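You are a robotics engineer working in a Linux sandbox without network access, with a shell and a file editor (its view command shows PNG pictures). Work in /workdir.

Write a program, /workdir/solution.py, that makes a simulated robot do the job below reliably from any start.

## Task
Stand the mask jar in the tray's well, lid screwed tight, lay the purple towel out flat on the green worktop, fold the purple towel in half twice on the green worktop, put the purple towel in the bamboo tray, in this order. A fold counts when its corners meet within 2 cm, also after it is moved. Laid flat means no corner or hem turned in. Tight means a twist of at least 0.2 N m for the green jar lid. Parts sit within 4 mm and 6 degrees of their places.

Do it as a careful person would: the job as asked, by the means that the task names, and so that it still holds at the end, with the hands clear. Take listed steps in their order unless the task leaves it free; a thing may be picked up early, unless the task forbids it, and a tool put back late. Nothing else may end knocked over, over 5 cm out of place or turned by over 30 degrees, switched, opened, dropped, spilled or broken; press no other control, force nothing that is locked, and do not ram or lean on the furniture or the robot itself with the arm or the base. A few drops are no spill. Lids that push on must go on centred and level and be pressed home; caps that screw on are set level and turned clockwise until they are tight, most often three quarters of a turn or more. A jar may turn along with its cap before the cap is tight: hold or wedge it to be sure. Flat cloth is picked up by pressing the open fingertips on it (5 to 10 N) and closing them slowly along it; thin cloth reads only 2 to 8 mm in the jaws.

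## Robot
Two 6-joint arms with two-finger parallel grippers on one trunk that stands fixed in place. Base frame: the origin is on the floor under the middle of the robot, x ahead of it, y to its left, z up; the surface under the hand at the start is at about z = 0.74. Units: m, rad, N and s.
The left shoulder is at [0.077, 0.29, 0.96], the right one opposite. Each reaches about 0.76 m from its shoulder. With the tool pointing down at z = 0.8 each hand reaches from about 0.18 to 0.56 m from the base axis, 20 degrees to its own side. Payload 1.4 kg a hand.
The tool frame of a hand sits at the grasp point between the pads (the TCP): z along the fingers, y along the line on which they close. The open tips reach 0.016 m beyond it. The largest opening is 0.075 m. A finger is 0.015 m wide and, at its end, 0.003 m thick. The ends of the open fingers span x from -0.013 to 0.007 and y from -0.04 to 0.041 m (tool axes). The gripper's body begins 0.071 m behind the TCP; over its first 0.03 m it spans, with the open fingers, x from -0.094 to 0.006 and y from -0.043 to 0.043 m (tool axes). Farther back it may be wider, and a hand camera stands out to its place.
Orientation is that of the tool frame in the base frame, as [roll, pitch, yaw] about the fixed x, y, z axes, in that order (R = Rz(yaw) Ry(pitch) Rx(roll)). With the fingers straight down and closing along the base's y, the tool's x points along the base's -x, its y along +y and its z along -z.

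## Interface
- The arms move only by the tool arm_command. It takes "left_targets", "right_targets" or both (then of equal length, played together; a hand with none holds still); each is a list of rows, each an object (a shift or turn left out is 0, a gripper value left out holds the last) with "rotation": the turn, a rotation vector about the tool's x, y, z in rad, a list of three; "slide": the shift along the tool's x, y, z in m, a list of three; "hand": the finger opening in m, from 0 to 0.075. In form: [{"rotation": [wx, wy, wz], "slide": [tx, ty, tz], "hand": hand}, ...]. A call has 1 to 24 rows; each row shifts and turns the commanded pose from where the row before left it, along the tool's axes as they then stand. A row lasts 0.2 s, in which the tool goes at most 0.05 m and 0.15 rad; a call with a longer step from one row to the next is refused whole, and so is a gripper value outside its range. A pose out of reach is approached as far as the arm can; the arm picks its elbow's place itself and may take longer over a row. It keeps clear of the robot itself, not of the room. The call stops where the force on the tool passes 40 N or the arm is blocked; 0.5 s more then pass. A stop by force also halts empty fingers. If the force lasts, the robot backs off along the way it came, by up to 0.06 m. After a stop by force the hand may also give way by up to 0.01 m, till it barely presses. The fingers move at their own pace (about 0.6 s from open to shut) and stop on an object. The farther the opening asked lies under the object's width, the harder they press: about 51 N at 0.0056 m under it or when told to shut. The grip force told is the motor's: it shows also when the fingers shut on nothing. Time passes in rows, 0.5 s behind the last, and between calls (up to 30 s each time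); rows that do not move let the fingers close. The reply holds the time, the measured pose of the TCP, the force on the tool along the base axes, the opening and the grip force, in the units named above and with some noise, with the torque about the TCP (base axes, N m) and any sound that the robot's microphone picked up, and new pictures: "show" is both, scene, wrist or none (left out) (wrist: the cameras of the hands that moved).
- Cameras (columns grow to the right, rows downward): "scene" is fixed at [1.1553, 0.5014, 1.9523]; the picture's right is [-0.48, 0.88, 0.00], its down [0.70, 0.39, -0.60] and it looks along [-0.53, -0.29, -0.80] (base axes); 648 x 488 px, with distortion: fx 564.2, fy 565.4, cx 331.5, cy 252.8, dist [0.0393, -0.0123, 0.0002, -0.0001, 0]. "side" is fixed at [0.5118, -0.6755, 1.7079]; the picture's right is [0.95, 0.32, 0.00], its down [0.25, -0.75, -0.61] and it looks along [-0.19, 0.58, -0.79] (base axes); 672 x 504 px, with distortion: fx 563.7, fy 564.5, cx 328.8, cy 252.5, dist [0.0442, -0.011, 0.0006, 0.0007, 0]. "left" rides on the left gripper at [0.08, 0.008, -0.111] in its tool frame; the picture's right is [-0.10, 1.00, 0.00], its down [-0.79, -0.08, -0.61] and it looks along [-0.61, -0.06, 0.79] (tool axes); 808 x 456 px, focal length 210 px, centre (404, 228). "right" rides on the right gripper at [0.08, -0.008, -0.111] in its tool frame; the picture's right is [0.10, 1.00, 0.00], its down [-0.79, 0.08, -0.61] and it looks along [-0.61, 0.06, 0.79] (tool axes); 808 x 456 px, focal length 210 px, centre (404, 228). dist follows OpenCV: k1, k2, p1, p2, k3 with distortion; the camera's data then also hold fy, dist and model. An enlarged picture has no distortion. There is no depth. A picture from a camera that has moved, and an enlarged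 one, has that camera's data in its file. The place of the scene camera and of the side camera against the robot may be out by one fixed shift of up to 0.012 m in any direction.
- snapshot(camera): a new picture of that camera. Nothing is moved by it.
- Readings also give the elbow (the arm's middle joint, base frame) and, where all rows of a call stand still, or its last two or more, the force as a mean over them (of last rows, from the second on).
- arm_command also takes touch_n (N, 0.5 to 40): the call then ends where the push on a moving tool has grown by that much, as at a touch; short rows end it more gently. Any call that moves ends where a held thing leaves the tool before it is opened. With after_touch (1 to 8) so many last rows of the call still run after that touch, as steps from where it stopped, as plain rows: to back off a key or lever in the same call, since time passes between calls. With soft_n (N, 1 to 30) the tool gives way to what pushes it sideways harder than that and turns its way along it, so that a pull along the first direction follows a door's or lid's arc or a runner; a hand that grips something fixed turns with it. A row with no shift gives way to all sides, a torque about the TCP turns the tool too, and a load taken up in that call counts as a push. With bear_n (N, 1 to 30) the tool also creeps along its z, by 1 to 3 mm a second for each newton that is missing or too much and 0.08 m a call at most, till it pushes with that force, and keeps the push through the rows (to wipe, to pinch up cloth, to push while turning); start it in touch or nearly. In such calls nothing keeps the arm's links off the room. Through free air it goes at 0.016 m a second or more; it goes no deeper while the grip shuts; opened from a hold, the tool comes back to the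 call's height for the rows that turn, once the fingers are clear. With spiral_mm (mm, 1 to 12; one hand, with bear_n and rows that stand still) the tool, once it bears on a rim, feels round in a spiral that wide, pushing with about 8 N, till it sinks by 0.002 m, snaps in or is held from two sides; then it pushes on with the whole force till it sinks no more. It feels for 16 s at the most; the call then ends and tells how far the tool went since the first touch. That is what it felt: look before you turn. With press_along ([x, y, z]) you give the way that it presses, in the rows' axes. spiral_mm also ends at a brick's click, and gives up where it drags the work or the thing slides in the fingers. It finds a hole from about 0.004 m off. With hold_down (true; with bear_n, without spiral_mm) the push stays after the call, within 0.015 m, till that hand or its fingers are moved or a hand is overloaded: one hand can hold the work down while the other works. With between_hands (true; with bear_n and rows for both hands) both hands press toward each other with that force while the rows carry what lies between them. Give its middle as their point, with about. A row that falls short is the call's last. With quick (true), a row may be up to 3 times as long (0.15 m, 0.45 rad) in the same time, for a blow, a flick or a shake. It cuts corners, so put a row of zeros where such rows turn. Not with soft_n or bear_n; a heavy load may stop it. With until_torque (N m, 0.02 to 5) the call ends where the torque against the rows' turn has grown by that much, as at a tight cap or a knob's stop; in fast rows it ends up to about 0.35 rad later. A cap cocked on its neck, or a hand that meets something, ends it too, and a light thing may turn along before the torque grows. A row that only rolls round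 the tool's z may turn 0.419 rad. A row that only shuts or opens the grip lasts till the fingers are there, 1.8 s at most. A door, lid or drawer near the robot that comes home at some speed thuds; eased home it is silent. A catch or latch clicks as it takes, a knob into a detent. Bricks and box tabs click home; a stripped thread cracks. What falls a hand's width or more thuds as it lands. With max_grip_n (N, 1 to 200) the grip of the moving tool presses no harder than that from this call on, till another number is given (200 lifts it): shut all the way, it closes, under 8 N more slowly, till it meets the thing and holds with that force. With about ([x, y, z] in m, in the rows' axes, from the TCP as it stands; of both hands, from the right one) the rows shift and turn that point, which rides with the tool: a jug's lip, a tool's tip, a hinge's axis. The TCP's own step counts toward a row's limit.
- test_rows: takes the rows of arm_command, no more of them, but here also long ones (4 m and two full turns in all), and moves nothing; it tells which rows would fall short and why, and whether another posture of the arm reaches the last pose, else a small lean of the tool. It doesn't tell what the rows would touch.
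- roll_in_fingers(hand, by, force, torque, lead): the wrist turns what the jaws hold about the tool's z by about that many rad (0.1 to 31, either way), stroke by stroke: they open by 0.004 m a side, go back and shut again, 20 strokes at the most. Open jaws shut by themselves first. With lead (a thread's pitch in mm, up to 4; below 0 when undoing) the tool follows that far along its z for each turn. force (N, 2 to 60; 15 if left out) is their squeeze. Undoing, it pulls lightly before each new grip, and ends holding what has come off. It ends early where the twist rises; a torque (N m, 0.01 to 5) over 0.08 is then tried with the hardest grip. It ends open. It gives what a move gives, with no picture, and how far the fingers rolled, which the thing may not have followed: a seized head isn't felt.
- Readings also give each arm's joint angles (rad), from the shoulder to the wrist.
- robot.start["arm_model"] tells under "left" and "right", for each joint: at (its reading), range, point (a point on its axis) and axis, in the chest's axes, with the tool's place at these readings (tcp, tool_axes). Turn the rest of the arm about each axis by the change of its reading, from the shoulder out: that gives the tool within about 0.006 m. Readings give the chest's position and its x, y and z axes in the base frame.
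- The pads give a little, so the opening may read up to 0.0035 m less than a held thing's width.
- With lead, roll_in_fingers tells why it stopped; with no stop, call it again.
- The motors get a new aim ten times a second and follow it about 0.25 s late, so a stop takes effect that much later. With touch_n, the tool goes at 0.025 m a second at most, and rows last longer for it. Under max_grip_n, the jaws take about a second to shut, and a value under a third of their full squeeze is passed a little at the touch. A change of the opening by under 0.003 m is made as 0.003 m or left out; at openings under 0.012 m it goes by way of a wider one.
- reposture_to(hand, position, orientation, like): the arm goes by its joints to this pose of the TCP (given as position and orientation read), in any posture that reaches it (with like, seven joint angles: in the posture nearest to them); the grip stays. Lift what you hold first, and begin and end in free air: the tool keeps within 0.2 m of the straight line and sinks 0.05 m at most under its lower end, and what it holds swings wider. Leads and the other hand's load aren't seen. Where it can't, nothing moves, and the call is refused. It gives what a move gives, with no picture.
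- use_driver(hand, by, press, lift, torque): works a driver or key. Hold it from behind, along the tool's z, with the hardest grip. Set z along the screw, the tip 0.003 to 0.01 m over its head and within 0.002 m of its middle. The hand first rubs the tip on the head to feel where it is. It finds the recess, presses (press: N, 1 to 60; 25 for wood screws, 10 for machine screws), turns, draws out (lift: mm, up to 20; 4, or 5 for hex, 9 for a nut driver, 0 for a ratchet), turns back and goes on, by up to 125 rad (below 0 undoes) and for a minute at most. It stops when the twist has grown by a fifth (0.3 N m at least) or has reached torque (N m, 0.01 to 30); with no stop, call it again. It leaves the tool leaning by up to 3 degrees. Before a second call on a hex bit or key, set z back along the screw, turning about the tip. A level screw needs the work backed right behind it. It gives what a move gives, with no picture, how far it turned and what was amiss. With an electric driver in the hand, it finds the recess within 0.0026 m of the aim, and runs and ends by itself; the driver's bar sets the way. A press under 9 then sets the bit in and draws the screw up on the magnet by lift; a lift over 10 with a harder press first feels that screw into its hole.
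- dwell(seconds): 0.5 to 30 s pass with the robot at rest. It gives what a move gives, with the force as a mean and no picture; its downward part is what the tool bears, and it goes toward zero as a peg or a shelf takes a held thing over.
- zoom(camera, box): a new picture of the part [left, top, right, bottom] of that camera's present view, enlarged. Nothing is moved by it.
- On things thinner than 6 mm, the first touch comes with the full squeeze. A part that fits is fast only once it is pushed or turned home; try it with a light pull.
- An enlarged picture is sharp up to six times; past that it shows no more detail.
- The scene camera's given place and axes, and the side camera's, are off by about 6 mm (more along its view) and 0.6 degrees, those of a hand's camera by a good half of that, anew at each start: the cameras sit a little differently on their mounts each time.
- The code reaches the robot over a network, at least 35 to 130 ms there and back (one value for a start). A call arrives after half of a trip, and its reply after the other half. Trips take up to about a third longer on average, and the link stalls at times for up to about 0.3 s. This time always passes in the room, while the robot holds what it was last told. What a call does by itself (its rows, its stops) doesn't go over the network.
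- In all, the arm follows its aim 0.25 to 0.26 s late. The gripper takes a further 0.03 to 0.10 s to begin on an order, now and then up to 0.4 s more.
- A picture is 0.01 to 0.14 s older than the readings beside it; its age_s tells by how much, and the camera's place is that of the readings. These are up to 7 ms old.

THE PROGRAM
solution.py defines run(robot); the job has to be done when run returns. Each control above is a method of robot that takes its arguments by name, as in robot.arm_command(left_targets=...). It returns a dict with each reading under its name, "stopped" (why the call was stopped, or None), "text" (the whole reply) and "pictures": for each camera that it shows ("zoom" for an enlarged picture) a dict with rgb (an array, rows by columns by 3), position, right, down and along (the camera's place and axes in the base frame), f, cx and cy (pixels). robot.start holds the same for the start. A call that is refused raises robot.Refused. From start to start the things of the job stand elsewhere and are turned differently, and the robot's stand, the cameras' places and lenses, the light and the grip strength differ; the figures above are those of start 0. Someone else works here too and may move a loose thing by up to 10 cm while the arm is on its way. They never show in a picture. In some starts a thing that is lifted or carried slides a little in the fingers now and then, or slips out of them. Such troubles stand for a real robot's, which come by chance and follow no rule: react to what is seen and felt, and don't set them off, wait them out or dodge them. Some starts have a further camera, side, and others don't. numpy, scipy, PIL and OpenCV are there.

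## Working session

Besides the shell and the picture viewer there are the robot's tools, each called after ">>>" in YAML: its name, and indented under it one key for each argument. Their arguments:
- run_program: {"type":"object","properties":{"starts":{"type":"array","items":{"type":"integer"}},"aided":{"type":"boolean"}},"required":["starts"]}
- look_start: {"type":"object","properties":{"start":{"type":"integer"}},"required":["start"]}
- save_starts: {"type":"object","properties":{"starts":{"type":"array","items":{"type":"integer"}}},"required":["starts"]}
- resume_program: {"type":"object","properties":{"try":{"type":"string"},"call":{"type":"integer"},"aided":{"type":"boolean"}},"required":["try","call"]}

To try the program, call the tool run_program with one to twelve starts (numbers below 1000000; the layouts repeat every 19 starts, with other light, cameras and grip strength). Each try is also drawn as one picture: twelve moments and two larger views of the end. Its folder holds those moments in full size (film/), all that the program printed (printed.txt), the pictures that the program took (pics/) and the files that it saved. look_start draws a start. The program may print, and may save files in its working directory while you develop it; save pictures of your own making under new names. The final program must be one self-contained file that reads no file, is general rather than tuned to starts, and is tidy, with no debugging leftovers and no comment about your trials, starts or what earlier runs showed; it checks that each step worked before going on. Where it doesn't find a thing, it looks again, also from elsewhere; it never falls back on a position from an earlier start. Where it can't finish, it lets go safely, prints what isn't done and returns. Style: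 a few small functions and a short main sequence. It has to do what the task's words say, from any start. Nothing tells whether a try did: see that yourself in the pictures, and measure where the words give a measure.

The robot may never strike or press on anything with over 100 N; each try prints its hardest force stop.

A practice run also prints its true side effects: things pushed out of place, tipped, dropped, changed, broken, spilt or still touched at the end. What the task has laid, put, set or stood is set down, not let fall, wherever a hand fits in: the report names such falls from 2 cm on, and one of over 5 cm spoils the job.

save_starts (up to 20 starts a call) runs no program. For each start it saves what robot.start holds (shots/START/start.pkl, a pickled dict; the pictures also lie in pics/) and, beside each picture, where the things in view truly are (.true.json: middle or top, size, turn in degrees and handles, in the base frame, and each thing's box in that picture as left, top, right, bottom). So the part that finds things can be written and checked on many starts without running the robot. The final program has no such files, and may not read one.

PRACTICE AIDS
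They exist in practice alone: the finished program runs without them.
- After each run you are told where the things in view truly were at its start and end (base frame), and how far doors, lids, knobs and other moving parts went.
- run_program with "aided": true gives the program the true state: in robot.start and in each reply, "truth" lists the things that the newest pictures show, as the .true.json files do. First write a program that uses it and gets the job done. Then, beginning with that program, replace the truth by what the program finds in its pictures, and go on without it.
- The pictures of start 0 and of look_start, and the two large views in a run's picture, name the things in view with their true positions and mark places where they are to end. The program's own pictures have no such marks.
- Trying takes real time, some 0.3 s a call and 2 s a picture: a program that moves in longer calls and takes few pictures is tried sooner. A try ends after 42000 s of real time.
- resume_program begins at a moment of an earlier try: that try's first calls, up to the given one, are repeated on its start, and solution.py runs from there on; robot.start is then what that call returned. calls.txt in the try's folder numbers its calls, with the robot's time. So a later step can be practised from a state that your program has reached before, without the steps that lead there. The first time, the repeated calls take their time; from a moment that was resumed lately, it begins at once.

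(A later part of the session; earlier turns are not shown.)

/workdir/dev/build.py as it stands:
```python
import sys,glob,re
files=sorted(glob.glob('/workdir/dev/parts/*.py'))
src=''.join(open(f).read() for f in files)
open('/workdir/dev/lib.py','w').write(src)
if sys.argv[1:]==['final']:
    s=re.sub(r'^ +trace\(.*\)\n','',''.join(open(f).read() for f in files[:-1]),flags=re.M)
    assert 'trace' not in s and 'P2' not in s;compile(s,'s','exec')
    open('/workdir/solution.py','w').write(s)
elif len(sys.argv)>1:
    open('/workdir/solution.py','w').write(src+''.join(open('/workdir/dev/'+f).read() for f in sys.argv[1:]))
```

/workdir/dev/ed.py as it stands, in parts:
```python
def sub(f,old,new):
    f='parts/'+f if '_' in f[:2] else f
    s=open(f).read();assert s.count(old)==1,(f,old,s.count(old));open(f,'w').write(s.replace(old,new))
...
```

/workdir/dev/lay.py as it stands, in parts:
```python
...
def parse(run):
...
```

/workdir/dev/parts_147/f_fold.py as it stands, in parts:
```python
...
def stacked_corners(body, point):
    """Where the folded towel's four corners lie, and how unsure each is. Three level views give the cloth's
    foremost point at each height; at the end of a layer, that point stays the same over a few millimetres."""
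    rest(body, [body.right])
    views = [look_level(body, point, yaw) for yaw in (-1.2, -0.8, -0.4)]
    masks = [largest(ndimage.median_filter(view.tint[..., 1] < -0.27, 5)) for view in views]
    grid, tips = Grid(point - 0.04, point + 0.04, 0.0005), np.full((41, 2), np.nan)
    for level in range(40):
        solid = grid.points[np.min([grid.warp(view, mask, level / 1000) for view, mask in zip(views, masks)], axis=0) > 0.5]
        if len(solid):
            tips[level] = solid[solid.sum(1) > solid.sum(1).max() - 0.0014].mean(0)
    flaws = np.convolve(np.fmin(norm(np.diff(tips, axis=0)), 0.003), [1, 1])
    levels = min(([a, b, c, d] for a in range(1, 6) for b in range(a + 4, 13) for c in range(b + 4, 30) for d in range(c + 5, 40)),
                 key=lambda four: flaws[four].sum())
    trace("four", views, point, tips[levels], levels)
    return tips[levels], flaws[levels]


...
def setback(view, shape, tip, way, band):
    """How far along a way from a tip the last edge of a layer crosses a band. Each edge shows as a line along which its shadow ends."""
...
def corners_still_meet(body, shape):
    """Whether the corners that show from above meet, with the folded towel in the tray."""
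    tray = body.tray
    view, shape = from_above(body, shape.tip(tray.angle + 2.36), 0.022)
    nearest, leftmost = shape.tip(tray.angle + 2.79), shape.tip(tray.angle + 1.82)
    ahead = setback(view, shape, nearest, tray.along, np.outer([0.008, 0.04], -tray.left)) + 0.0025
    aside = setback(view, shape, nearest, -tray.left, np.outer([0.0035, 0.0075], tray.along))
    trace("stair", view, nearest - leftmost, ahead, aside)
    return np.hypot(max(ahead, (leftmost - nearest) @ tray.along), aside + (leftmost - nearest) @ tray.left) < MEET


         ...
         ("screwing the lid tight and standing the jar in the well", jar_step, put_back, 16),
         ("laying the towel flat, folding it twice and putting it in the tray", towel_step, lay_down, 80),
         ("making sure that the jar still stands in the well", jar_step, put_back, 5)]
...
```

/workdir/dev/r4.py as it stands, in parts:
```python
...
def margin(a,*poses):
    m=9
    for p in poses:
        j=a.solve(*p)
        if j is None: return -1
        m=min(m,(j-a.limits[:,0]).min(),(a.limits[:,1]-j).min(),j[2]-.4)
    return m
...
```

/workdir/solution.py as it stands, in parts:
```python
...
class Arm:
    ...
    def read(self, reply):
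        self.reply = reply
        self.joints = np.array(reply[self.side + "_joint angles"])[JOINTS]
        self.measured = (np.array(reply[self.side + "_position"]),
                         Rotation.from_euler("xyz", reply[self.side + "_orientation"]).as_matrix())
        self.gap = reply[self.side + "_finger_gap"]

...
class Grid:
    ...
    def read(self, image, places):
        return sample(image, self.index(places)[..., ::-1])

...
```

```bash
cd /workdir/dev; cat > e_.py <<'E'
from ed import *
sub("f_fold.py","for a in range(1, 6) for b in range(a + 4, 13) for c in range(b + 4, 30) for d in range(c + 5, 40)),","for a in range(1, 9) for b in range(a + 4, a + 10) for c in range(b + 4, 30) for d in range(c + 5, 40)),")
sub("f_fold.py","towel_step, lay_down, 80)","towel_step, lay_down, 130)")
sub("f_fold.py","    aside = setback(view","    aside = 1.15 * setback(view")
sub("f_fold.py",'"""Whether the corners that show from above meet, with the folded towel in the tray."""','"""Whether the corners that show from above meet, with the folded towel in the tray; the setbacks are given a margin."""')
E
python3 e_.py; python3 build.py final; python3 lint.py | tail; diff <(cat parts_147/f_fold.py) parts/f_fold.py; cat parts/e_towel.py
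```

```text
unused globals ['run']
unused attrs set()
send UNDEFINED {'refusal'}
calibrate long 61
persist UNDEFINED {'mishap'}
1922 lines; >130: 20 max 146 functions 200
187c187
<     levels = min(([a, b, c, d] for a in range(1, 6) for b in range(a + 4, 13) for c in range(b + 4, 30) for d in range(c + 5, 40)),
---
>     levels = min(([a, b, c, d] for a in range(1, 9) for b in range(a + 4, a + 10) for c in range(b + 4, 30) for d in range(c + 5, 40)),
265c265
<     """Whether the corners that show from above meet, with the folded towel in the tray."""
---
>     """Whether the corners that show from above meet, with the folded towel in the tray; the setbacks are given a margin."""
270c270
<     aside = setback(view, shape, nearest, -tray.left, np.outer([0.0035, 0.0075], tray.along))
---
>     aside = 1.15 * setback(view, shape, nearest, -tray.left, np.outer([0.0035, 0.0075], tray.along))
351c351
<          ("laying the towel flat, folding it twice and putting it in the tray", towel_step, lay_down, 80),
---
>          ("laying the towel flat, folding it twice and putting it in the tray", towel_step, lay_down, 130),


# ---------------------------------------------------------------- seeing and pinching the towel

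LENGTH, WIDTH = 0.435, 0.275
STRIP, PACKET = np.array([0.143, 0.445]), np.array([0.145, 0.228])     # what the towel covers when folded once and twice
HOLLOW = np.array([0.261, 0.18])                                       # the inside of the tray's big compartment
MEET = 0.02                     # how near the corners of a fold have to come
LAYER = 0.003                   # how much higher the pressed fingertips stay for each layer of cloth
LAYING = [(0, 1.06), (0.02, 0.95), (0.25, 0.84), (0.5, 0.65), (0.75, 0.38),
          (1, 0.07)]            # the hands' way in laying the towel out, as shares of their travel and of the hanging length


class Shape:
    """The part of the worktop that the towel covers, as some views show it."""

    def __init__(self, body, views, height=0.004, grid=Grid(cell=0.0015)):
        towel = sum(grid.warp(view, is_towel(view) & view.clear, height) for view in views)
        bare = sum(grid.warp(view, is_worktop(view) | is_tray(view), height) for view in views)
        mask = (towel > 0.5) & (towel > 2.5 * bare - 0.5) & (body.worktop.room(grid.points) > 0.006)
        self.grid, self.mask = grid, ndimage.binary_fill_holes(largest(ndimage.binary_opening(mask)))
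        self.doubt = 4 * towel * bare / np.maximum(towel + bare, 1) ** 2
        self.points = grid.points[self.mask]
        self.outline = grid.points[self.mask & ~ndimage.binary_erosion(self.mask)]
        self.share = len(self.points) * grid.cell ** 2 / (LENGTH * WIDTH)
        if len(self.points) < 100:
            raise Missing("the towel was not found")

    def tip(self, way):
        """The point that lies farthest along a way."""
        reach = self.points @ toward(way)
        return self.points[(reach > reach.max() - 0.001) & (norm(self.points - self.points[reach.argmax()]) < 0.02)].mean(0)

    def bulk(self, tip, radius=0.05):
        """How wide the band round a tip is on which the views disagree: the thicker the cloth lies, the wider."""
        return self.doubt[norm(self.grid.points - tip) < radius].sum() * self.grid.cell ** 2 / (2 * radius)

    def size(self):
        return np.sort(norm(np.diff(box_round(self.outline)[:3], axis=0)))

    def wedge(self, tip, radius=0.05):
        """The way from a tip into the cloth, and half the angle that the cloth fills there."""
        points = self.points[norm(self.points - tip) < radius]
        return heading(points.mean(0) - tip), len(points) * (self.grid.cell / radius) ** 2

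    def inside(self, point, margin):
        """The nearest point that lies well within the cloth."""
        depth = ndimage.distance_transform_edt(self.mask) * self.grid.cell
        points = self.grid.points[depth >= min(margin, depth.max())]
        return points[norm(points - point).argmin()]

    def rectangle(self, size):
        """The corners and the turn of the rectangle of this size whose sides best follow the outline."""
        fits = []
        for angle in np.radians(np.arange(-90, 90, 2)):
            axes = turn([0, 0, angle])[:2, :2]
            local = self.outline @ axes
            for corner in CORNERS:
                middle = corner * (np.percentile(corner * local, 95, axis=0) - np.divide(size, 2))
                beyond = (abs(local - middle) - np.divide(size, 2)).max(1)
                score = np.exp(-(beyond / 0.012) ** 2).mean() - 2 * (beyond > 0.02).mean()
                fits.append((score, (middle + CORNERS * size / 2) @ axes.T, angle))
        return max(fits, key=lambda fit: fit[0])[1:]

    def corner(self, way, near=0.035, far=0.1):
        """Where the two edges that run toward the tip along a way would meet."""
        tip = self.tip(way)
        offsets = self.outline - tip
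        ring, side = (norm(offsets) > near) & (norm(offsets) < far), offsets @ toward(way + np.pi / 2) > 0
        normals, levels = [], []
        for points in self.outline[ring & side], self.outline[ring & ~side]:
            if len(points) < 10:
                return tip + 0.03 * toward(way)
            normals.append(np.linalg.svd(points - points.mean(0), full_matrices=False)[2][1])
            levels.append(normals[-1] @ points.mean(0))
        return np.linalg.lstsq(normals, levels, rcond=0.2)[0] if abs(np.dot(*normals)) < 0.5 else tip + 0.03 * toward(way)

    def survey(self):
        """For the towel spread out: its turn, its four tips, and how much is missing at each."""
        ideal, angle = self.rectangle((WIDTH, LENGTH))
        ways = angle + np.arctan2(*CORNERS.T[::-1])
        tips = np.array([self.tip(way) for way in ways])
        blunt = np.array([(self.corner(way) - tip) @ toward(way) for way, tip in zip(ways, tips)])
        return angle, ideal, tips, np.maximum(blunt, norm(ideal - tips) - 0.025)


def see_towel(body, height=0.004):
    look_round(body)
    shape = Shape(body, body.views, height)
    trace("shape", shape, body.views)
    return shape


def holds_cloth(arm):
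    return 0.0015 < arm.gap < 0.028


def postures(body, arm, points, yaw, slack=0.0, pitch=0.0):
    """The axes with which the hand can work at points of the worktop; first those nearest to a yaw and a pitch,
    and last those that bring the backs of the fingers near the tray's rim."""
    points, swings = np.reshape(points, (-1, 2)), np.arange(-slack, slack + 0.01, 0.15)
    near_rim = {swing: abs(body.tray.outside(points + 0.025 * toward(yaw + swing))).min() < 0.016 for swing in swings}
    tries = [(near_rim[swing], abs(lean - pitch) + 0.8 * abs(swing), lean, yaw + swing)
             for lean in np.arange(-0.6, 0.81, 0.1) for swing in swings]
    for *_, pitch, yaw in sorted(tries):
        axes = facing(yaw, pitch)
        if body.fits(arm, *((at(point + by * toward(outward(arm, point)), height), axes)
                            for point in points for by, height in ((0.01, 0.05), (0, 0.018)))):
            yield axes


def reaching(body, arm, points, yaw, slack=0.0, pitch=0.0):
    return choose(postures(body, arm, points, yaw, slack, pitch), "reach the towel")


def fingertips(point, height, axes):
    """The tool's pose at which the middle between the fingertips lies at this height over a point."""
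    return at(point, height) - TIP * axes[:, 2], axes


def pressing(arm, point, axes, force, layers=1):
    """The pose that presses the fingertips on the cloth; it lies deeper after a pinch that has missed."""
    return fingertips(point, 0.002 + LAYER * (layers - min(arm.misses, 3)) - arm.give(point, force), axes)


def press_on(body, spots, opening, force, layers=1):
    """Presses the open fingertips on the cloth at each hand's point and axes."""
    height = 0.002 + LAYER * layers
    body.travel({arm: fingertips(point, height + 0.025, axes) for arm, (point, axes) in spots.items()}, 0.1, hand=opening, rest=0)
    if body.move({arm: [fingertips(point, height + 0.012, axes), pressing(arm, point, axes, force, layers)]
                  for arm, (point, axes) in spots.items()}, step=0.015):
        raise Failed("a hand was stopped over the towel")


def shut_on(body, arms):
    body.grip(arms, 0, 30)
    trace("pinch", *arms)
    for arm in arms:
        arm.misses = 0 if holds_cloth(arm) else arm.misses + 1
    if any(arm.misses for arm in arms):
        raise Failed("the fingers missed the towel")


def pinch(body, spots, opening, force, layers=1):
    press_on(body, spots, opening, force, layers)
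    shut_on(body, spots)


def pinch_top(body, arm, point, axes, opening=0.045, layers=1):
    """Pinches the uppermost layer alone: a bite that takes more, or nothing, is tried again smaller or larger."""
    for _ in range(2):
        with suppress(Failed):
            pinch(body, {arm: (point, axes)}, opening, 8, layers)
            if arm.gap < 0.0058:
                return
        opening *= 0.68 if holds_cloth(arm) else 1.25
        body.grip([arm], 0.04)
    pinch(body, {arm: (point, axes)}, opening, 8, layers)


def lead(body, paths, **options):
    """Moves hands that hold the towel through their points, heights and axes."""
    stopped = body.move({arm: [fingertips(*one) for one in path] for arm, path in paths.items()}, **{"step": 0.025, **options})
    if stopped or not ("hand" in options or all(map(holds_cloth, paths))):
        raise Failed("the towel was lost on the way")


def lay_down(body):
    """After a mishap: lays down what the hands still hold of the towel, and opens them."""
    for arm in body.arms:
        if arm.lost:
            body.renew_aim(arm)
    holding = [arm for arm in body.arms if holds_cloth(arm) and arm.pose[0][2] > TOP + 0.04]
    if holding:
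        middle = work_place(body)
        body.move({arm: [raised(arm.aimed, 0.05), fingertips(middle + [0.03, arm.sign * 0.13], 0.12, facing()),
                         fingertips(middle + [0.08, arm.sign * 0.16], 0.015, facing())] for arm in holding}, step=0.025)
    body.grip(body.arms, OPEN)
    rest(body)


# ---------------------------------------------------------------- spreading the towel

def work_place(body):
    """Where the middle of the spread towel is to lie."""
    return np.array([max(0.275, body.worktop.near + 0.03) + WIDTH / 2, max(0.0, body.tray.middle[1] + 0.39)])


class Edge:
    """Two tips that are taken for the ends of one of the towel's edges. The hand from across the worktop goes first."""

    def __init__(self, body, shape, tips):
        self.middle, self.length = np.mean(tips, axis=0), norm(tips[0] - tips[1])
        arms = body.arms if self.middle[1] < work_place(body)[1] else body.arms[::-1]
        shoulders = np.array([arm.points[0, :2] for arm in arms])
        tips = min(tips, tips[::-1], key=lambda order: norm(order - shoulders).max())
        self.tips = dict(zip(arms, tips))
        self.angle = wrap(heading(self.tips[body.left] - self.tips[body.right]) - np.pi / 2)
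        self.side = np.sign((self.middle - shape.points.mean(0)) @ toward(self.angle))      # 1: far edge, -1: near edge
        self.kind = self.side if self.length > 0.31 else 0
        self.beyond = norm(tips - shoulders).max() - 0.595      # the arms' reach
        self.room = np.percentile(shape.points[:, 0], 3) - body.worktop.near        # to slide the towel nearer
        self.slant = 0.9 * np.sign(self.angle - 0.2)        # how the hands are turned if they lay the towel out by a short edge


def likely_edge(body, shape):
    """The straight edge with the cleanest corners; one that has just failed to open the towel gives way to others."""
    tips = []
    for tip in sorted(map(shape.tip, np.radians(np.arange(0, 360, 15))), key=lambda tip: shape.wedge(tip)[1]):
        if all(norm(tip - other) > 0.04 for other, _ in tips):
            tips.append((tip, 5 * abs(shape.wedge(tip, 0.025)[1] - 1.05) + 1.4 * np.log(shape.bulk(tip) + 0.002)))
    costs = {}
    for ends, flaws in (zip(*pair) for pair in combinations(tips, 2)):
        edge = Edge(body, shape, ends)
        excess = edge.length - (LENGTH if edge.kind else WIDTH) - 0.005
        crooked = norm(np.linspace(*ends, 20)[:, None] - shape.outline).min(1).mean()
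        repeats = sum(kind == edge.kind and abs(share - shape.share) < 0.06 for share, kind in body.tried[-4:])
        gain = abs(edge.kind) * (12 * max(0, shape.share - 0.6) - 0.3 * edge.side)
        awkward = 5 * max(0, abs(edge.angle) - 1.1) + (edge.beyond > 0) * (2 if edge.beyond + 0.01 < edge.room else 50)
        costs[edge] = sum(flaws) + max(-14 * excess, 290 * excess) + 55 * crooked + 2.5 * repeats + awkward - gain
    return choose(sorted(costs, key=costs.get), "take the towel")


def grip_spot(body, shape, arm, tip, side, slant):
    """Where, and with which axes, a hand pinches a tip as an end of the far (1) or near (-1) edge."""
    inward, half = shape.wedge(tip)
    swing = arm.sign * side * min(half, 0.9)
    point = tip + 0.037 * toward(inward + 0.44 * swing)
    trace("grip", point, wrap(inward + swing + arm.sign * np.pi / 2 - slant))
    return point, reaching(body, arm, point, wrap(inward + swing + arm.sign * np.pi / 2 - slant), slack=1.8)


def slide(body, shape, point, shift):
    """Presses on the towel near a point and slides it by a shift."""
    point, layers = shape.inside(point, 0.035), 1 / max(shape.share, 0.3)
    arm = body.left if (point + shift / 2)[1] > 0 else body.right
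    axes = reaching(body, arm, [point, point + shift], outward(arm, point), slack=0.6)
    press_on(body, {arm: (point, axes)}, 0.05, 6, layers)
    body.go(arm, *(pressing(arm, one, axes, 6, layers) for one in np.linspace(point, point + shift, 5)), step=0.02)
    trace("slid", point, shift, arm)


def take_edge(body, shape, edge):
    """Pinches both ends of an edge; where the hands lack room, the first one draws its end aside. Gives how far apart they are."""
    (first, tip), (second, other) = edge.tips.items()
    slant = edge.slant * (0.22 < edge.length < 0.31)
    point, axes = grip_spot(body, shape, first, tip, edge.side, slant)
    pinch_top(body, first, point, axes)
    if first.sign * (point - other)[1] < 0.22:
        aside = first.sign * toward(np.clip(edge.angle, -0.5, 0.5) + np.pi / 2)
        point = other + aside * (edge.length - 0.025 if edge.length > 0.22 else 0.34)
        point[0] = np.clip(point[0], max(0.3, body.worktop.near + 0.07), 0.53)
        lead(body, {first: [(first.aimed[0][:2], 0.04, axes), (point, 0.04, facing())]})
        body.travel({second: (at(other + [0, second.sign * 0.05], 0.18), facing())}, rest=2)
        way, shape = shape.wedge(other)[0] + np.pi, Shape(body, [look(body, second)], grid=Grid(other - 0.17, other + 0.17, 0.0015))
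        other = shape.tip(way)
        trace("shape", shape, [look(body, second)])
    other, axes = grip_spot(body, shape, second, other, edge.side, slant)
    pinch_top(body, second, other, axes)
    return norm(point - other)


def stretch(body, y, apart):
    """Lifts the towel, and moves the hands apart till the edge between them is taut; gives how far apart they are then."""
    apart = np.clip(apart - 0.04, 0.17, 0.38)
    lead(body, {arm: [(arm.aimed[0][:2], 0.06, arm.aimed[1]), ([0.42, y + arm.sign * apart / 2], 0.2, facing())] for arm in body.arms})
    for apart in np.arange(apart, 0.42, 0.02):
        lead(body, {arm: [([0.4, y + arm.sign * apart / 2], 0.29, facing())] for arm in body.arms}, rest=2)
        lag = sum(arm.sign * (arm.aimed[0] - arm.pose[0])[1] for arm in body.arms)
        if lag > 0.018:
            break
    trace("stretch", apart, lag, body.left.gap, body.right.gap)
    return apart - lag + 0.008


def lay_along(body, start, end, hang, across, stroke):
    """Lets the towel hang over one place and lays it toward another. across leads from these to the left hand.
    As they open, the fingers stroke the corners flat, outward and by stroke."""
    for steps in LAYING[:1], LAYING[1:]:
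        lead(body, {arm: [(start + by * (end - start) + arm.sign * across, share * hang, facing()) for by, share in steps]
                    for arm in body.arms}, step=0.04, rest=3)
    body.move({arm: [pressing(arm, end + arm.sign * across, facing(), 3)] for arm in body.arms}, step=0.01)
    body.move({arm: [pressing(arm, end + arm.sign * 1.15 * across + stroke, facing(), 3)] for arm in body.arms},
              step=0.005, hand=(0.004, 0.06))


def lay_out(body, apart, side, slant):
    """Lifts the towel by the edge that the hands hold and lays it down, drawing it on a little so that nothing stays tucked under."""
    x, y = work_place(body)
    half = stretch(body, y, apart) / 2
    if half < 0.135:
        start, end = np.c_[[0.35, 0.4], (y - 0.25, min(0.29, y + 0.22)) if side * slant > 0 else (0.32, y - 0.15)]
        lay_along(body, start, end, 0.39, half * toward(slant + np.pi / 2), 0.025 * unit(end - start))
    else:
        start, end = np.c_[(x - 0.155, x + 0.17) if side > 0 else (0.65, x - 0.125), [y, y]]
        lay_along(body, start, end, 0.26, np.array([0, half]), 0)


def fetch(body, shape):
    """Lifts the towel off the tray and lays it on the worktop."""
    arm, place = body.right, work_place(body)
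    point = shape.inside(place - [0.1, 0], 0.03)
    pinch(body, {arm: (point, reaching(body, arm, point, 0, slack=1.2))}, 0.045, 8, layers=4)
    lead(body, {arm: [(point, 0.1, facing()), (point + [0.03, 0], 0.36, facing()), (place - [0.05, 0], 0.3, facing()),
                      (place + [-0.03, 0.1], 0.04, facing(0.8, 0.4))]})
    body.grip([arm], OPEN)


def lies_flat(body, shape):
    """Whether the towel lies where it is to be folded, with no corner or hem turned in."""
    if shape.share < 0.995 - 0.005 * min(3, sum(share > 0.97 for share, _ in body.tried)):
        return False
    angle, ideal, _, missing = shape.survey()
    trace("survey", angle, missing, ideal.mean(0) - work_place(body))
    off = ideal.mean(0) - work_place(body)
    return missing.max() < 0.011 and abs(angle) < 0.2 and norm(off - [0.025, 0]) < 0.055 and off[1] > -0.025


def spread_step(body, shape):
    """Takes the step that brings the towel nearer to lying flat. A heap is first taken by its two far tips."""
    if (body.tray.outside(shape.points) < 0).mean() > 0.15:
        return fetch(body, shape)
    edge = Edge(body, shape, [shape.tip(np.pi / 4), shape.tip(-np.pi / 4)])
    if shape.share > 0.45 or body.tried or body.foldings or edge.beyond + 0.01 > edge.room:
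        edge = likely_edge(body, shape)
    trace("edge", edge.length, edge.angle, edge.side, edge.beyond)
    if edge.beyond > 0:
        point = edge.middle + 0.05 * unit(shape.points.mean(0) - edge.middle)
        return slide(body, shape, point, min(edge.beyond + 0.05, edge.room, 0.2) * unit([0.25, 0] - edge.middle))
    body.tried.append((shape.share, edge.kind))
    return lay_out(body, take_edge(body, shape, edge), edge.side, edge.slant)
```

```bash
cd /workdir/runs; for d in 147_*; do echo $d $(stat -c %y $d/printed.txt | cut -c12-19) $(ls $d/pics | wc -l) $(wc -l < $d/calls.txt) $(stat -c %y $d/pics/$(ls $d/pics | head -1) | cut -c12-19); done; nproc; cd ../dev; python3 v47.py 2>&1 | grep -v 'ahead 2.5' | cut -c1-100
```

```text
147_start436 10:35:40 1968 2291 00:00:00
147_start437 07:23:01 502 524 00:00:00
147_start438 07:34:30 574 578 00:00:00
147_start439 08:36:24 1046 1241 00:00:00
147_start440 07:30:57 536 558 00:00:00
147_start441 07:39:00 798 764 00:00:00
147_start442 07:50:58 690 735 00:00:00
147_start443 07:06:05 366 347 00:00:00
147_start444 07:12:59 390 398 00:00:00
147_start445 07:05:52 354 336 00:00:00
147_start446 07:48:54 740 788 00:00:00
147_start447 07:04:05 342 316 00:00:00
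2
436 1701 [11.7  8.8] ahead 20.0 aside 0.0 -> 21.9 true 
436 2120 [14.6 17.6] ahead 12.5 aside 1.7 -> 24.3 true 
437 570 [2.6 2.1] ahead 10.5 aside 0.6 -> 10.8 true 9.1
438 628 [7.  2.7] ahead 14.0 aside 1.1 -> 14.5 true 14.2
439 1305 [2.9 2.1] ahead 15.0 aside 0.0 -> 15.2 true 14
440 606 [2.6 1.3] ahead 14.0 aside 1.1 -> 14.2 true 14
441 663 [8.2 9.2] ahead 17.0 aside 2.3 -> 20.5 true 
441 818 [5.8 5.1] ahead 18.5 aside 0.0 -> 19.2 true 17
442 790 [13.3  4.6] ahead 18.0 aside 1.1 -> 18.9 true 15.5
443 385 [1.5 1. ] ahead 15.5 aside 13.8 -> 21.5 true 20.6
444 439 [3.6 1.8] ahead 17.5 aside 6.9 -> 19.5 true 16.6
445 374 [7.2 3.4] ahead 11.5 aside 0.0 -> 12.0 true 10.2
446 843 [10.6  3.6] ahead 18.5 aside 2.3 -> 19.4 true 17.5
447 352 [14.6 10.8] ahead 14.5 aside 2.3 -> 19.6 true 16.4
```

```bash
cd /workdir; ls -la --time-style=full-iso runs/147_start436 | head; ls -d --time-style=full-iso -l runs/146_* dev/parts_147 dev/parts_145; stat -c '%y %n' dev/parts_147/*; tail -2 runs/147_start436/calls.txt | cut -c1-200; tail -1 runs/147_start447/calls.txt | cut -c1-200;  tail -1 runs/147_start439/calls.txt | cut -c1-200
```

```text
total 1844
drwxr-xr-x   4 agent agent    4096 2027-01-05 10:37:36.356520946 +0000 .
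drwxr-xr-x 373 agent agent   12288 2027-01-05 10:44:25.588540510 +0000 ..
-rw-r--r--   1 agent agent   55621 1970-01-01 00:00:00.000000000 +0000 calls.txt
drwxr-xr-x   2 agent agent    4096 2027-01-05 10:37:36.168520937 +0000 film
-rw-r--r--   1 agent agent 1633084 1970-01-01 00:00:00.000000000 +0000 film.png
drwxr-xr-x   2 agent agent   69632 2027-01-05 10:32:55.699167098 +0000 pics
-rw-r--r--   1 agent agent    1224 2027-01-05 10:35:40.061272837 +0000 printed.txt
-rw-r--r--   1 agent agent   96103 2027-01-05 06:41:07.245877409 +0000 solution.py
drwxr-xr-x 2 agent agent 4096 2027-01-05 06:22:01.257873626 +0000 dev/parts_145
drwxr-xr-x 2 agent agent 4096 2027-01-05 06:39:57.473752390 +0000 dev/parts_147
drwxr-xr-x 4 agent agent 4096 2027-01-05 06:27:26.211803367 +0000 runs/146_start336
drwxr-xr-x 4 agent agent 4096 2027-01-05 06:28:11.263805521 +0000 runs/146_start337
drwxr-xr-x 4 agent agent 4096 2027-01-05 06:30:24.287811880 +0000 runs/146_start338
drwxr-xr-x 4 agent agent 4096 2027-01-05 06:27:36.443803856 +0000 runs/146_start339
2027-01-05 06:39:57.473163190 +0000 dev/parts_147/a_motion.py
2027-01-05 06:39:57.473463950 +0000 dev/parts_147/b_vision.py
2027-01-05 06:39:57.473536050 +0000 dev/parts_147/c_things.py
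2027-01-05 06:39:57.473789280 +0000 dev/parts_147/d_jar.py
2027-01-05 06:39:57.473567980 +0000 dev/parts_147/e_towel.py
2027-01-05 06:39:57.473752390 +0000 dev/parts_147/f_fold.py
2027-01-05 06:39:57.473553520 +0000 dev/parts_147/z_trace.py
2290 4566.0 s arm_command
2291 4566.8 s arm_command
316 536.3 s arm_command
1241 2374.9 s arm_command
```

```bash
cd /workdir/dev; sed -i 's/towel_step, lay_down, 130)/towel_step, lay_down, 120)/' parts/f_fold.py; python3 - <<'E'
from ed import *
sub("f_fold.py","""    levels = min(([a, b, c, d] for a in range(1, 9) for b in range(a + 4, a + 10) for c in range(b + 4, 30) for d in range(c + 5, 40)),
                 key=lambda four: flaws[four].sum())
""","""    stacks = ([a, b, c, d] for a in range(1, 9) for b in range(a + 4, a + 10) for c in range(b + 4, 30) for d in range(c + 5, 40))
    levels = min(stacks, key=lambda four: flaws[four].sum())
""")
E
python3 build.py final; python3 lint.py | tail -3; cp -r parts parts_151; grep -n "trace\|truth" ../solution.py | head; python3 -c "import ast;ast.parse(open('/workdir/solution.py').read())"
```

```text
calibrate long 61
persist UNDEFINED {'mishap'}
1922 lines; >130: 19 max 146 functions 200
```

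```bash
cd /workdir/dev; cp ../solution.py /tmp/s_before.py; python3 build.py final; cmp /tmp/s_before.py ../solution.py && echo same; diff -rq parts parts_151; diff ../runs/147_start436/solution.py ../solution.py; ls -d ../runs/15*
```

```text
same
1759,1760c1759,1760
<     levels = min(([a, b, c, d] for a in range(1, 6) for b in range(a + 4, 13) for c in range(b + 4, 30) for d in range(c + 5, 40)),
<                  key=lambda four: flaws[four].sum())
---
>     stacks = ([a, b, c, d] for a in range(1, 9) for b in range(a + 4, a + 10) for c in range(b + 4, 30) for d in range(c + 5, 40))
>     levels = min(stacks, key=lambda four: flaws[four].sum())
1830c1830
<     """Whether the corners that show from above meet, with the folded towel in the tray."""
---
>     """Whether the corners that show from above meet, with the folded towel in the tray; the setbacks are given a margin."""
1835c1835
<     aside = setback(view, shape, nearest, -tray.left, np.outer([0.0035, 0.0075], tray.along))
---
>     aside = 1.15 * setback(view, shape, nearest, -tray.left, np.outer([0.0035, 0.0075], tray.along))
1911c1911
<          ("laying the towel flat, folding it twice and putting it in the tray", towel_step, lay_down, 80),
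---
>          ("laying the towel flat, folding it twice and putting it in the tray", towel_step, lay_down, 120),
../runs/150_start440
```

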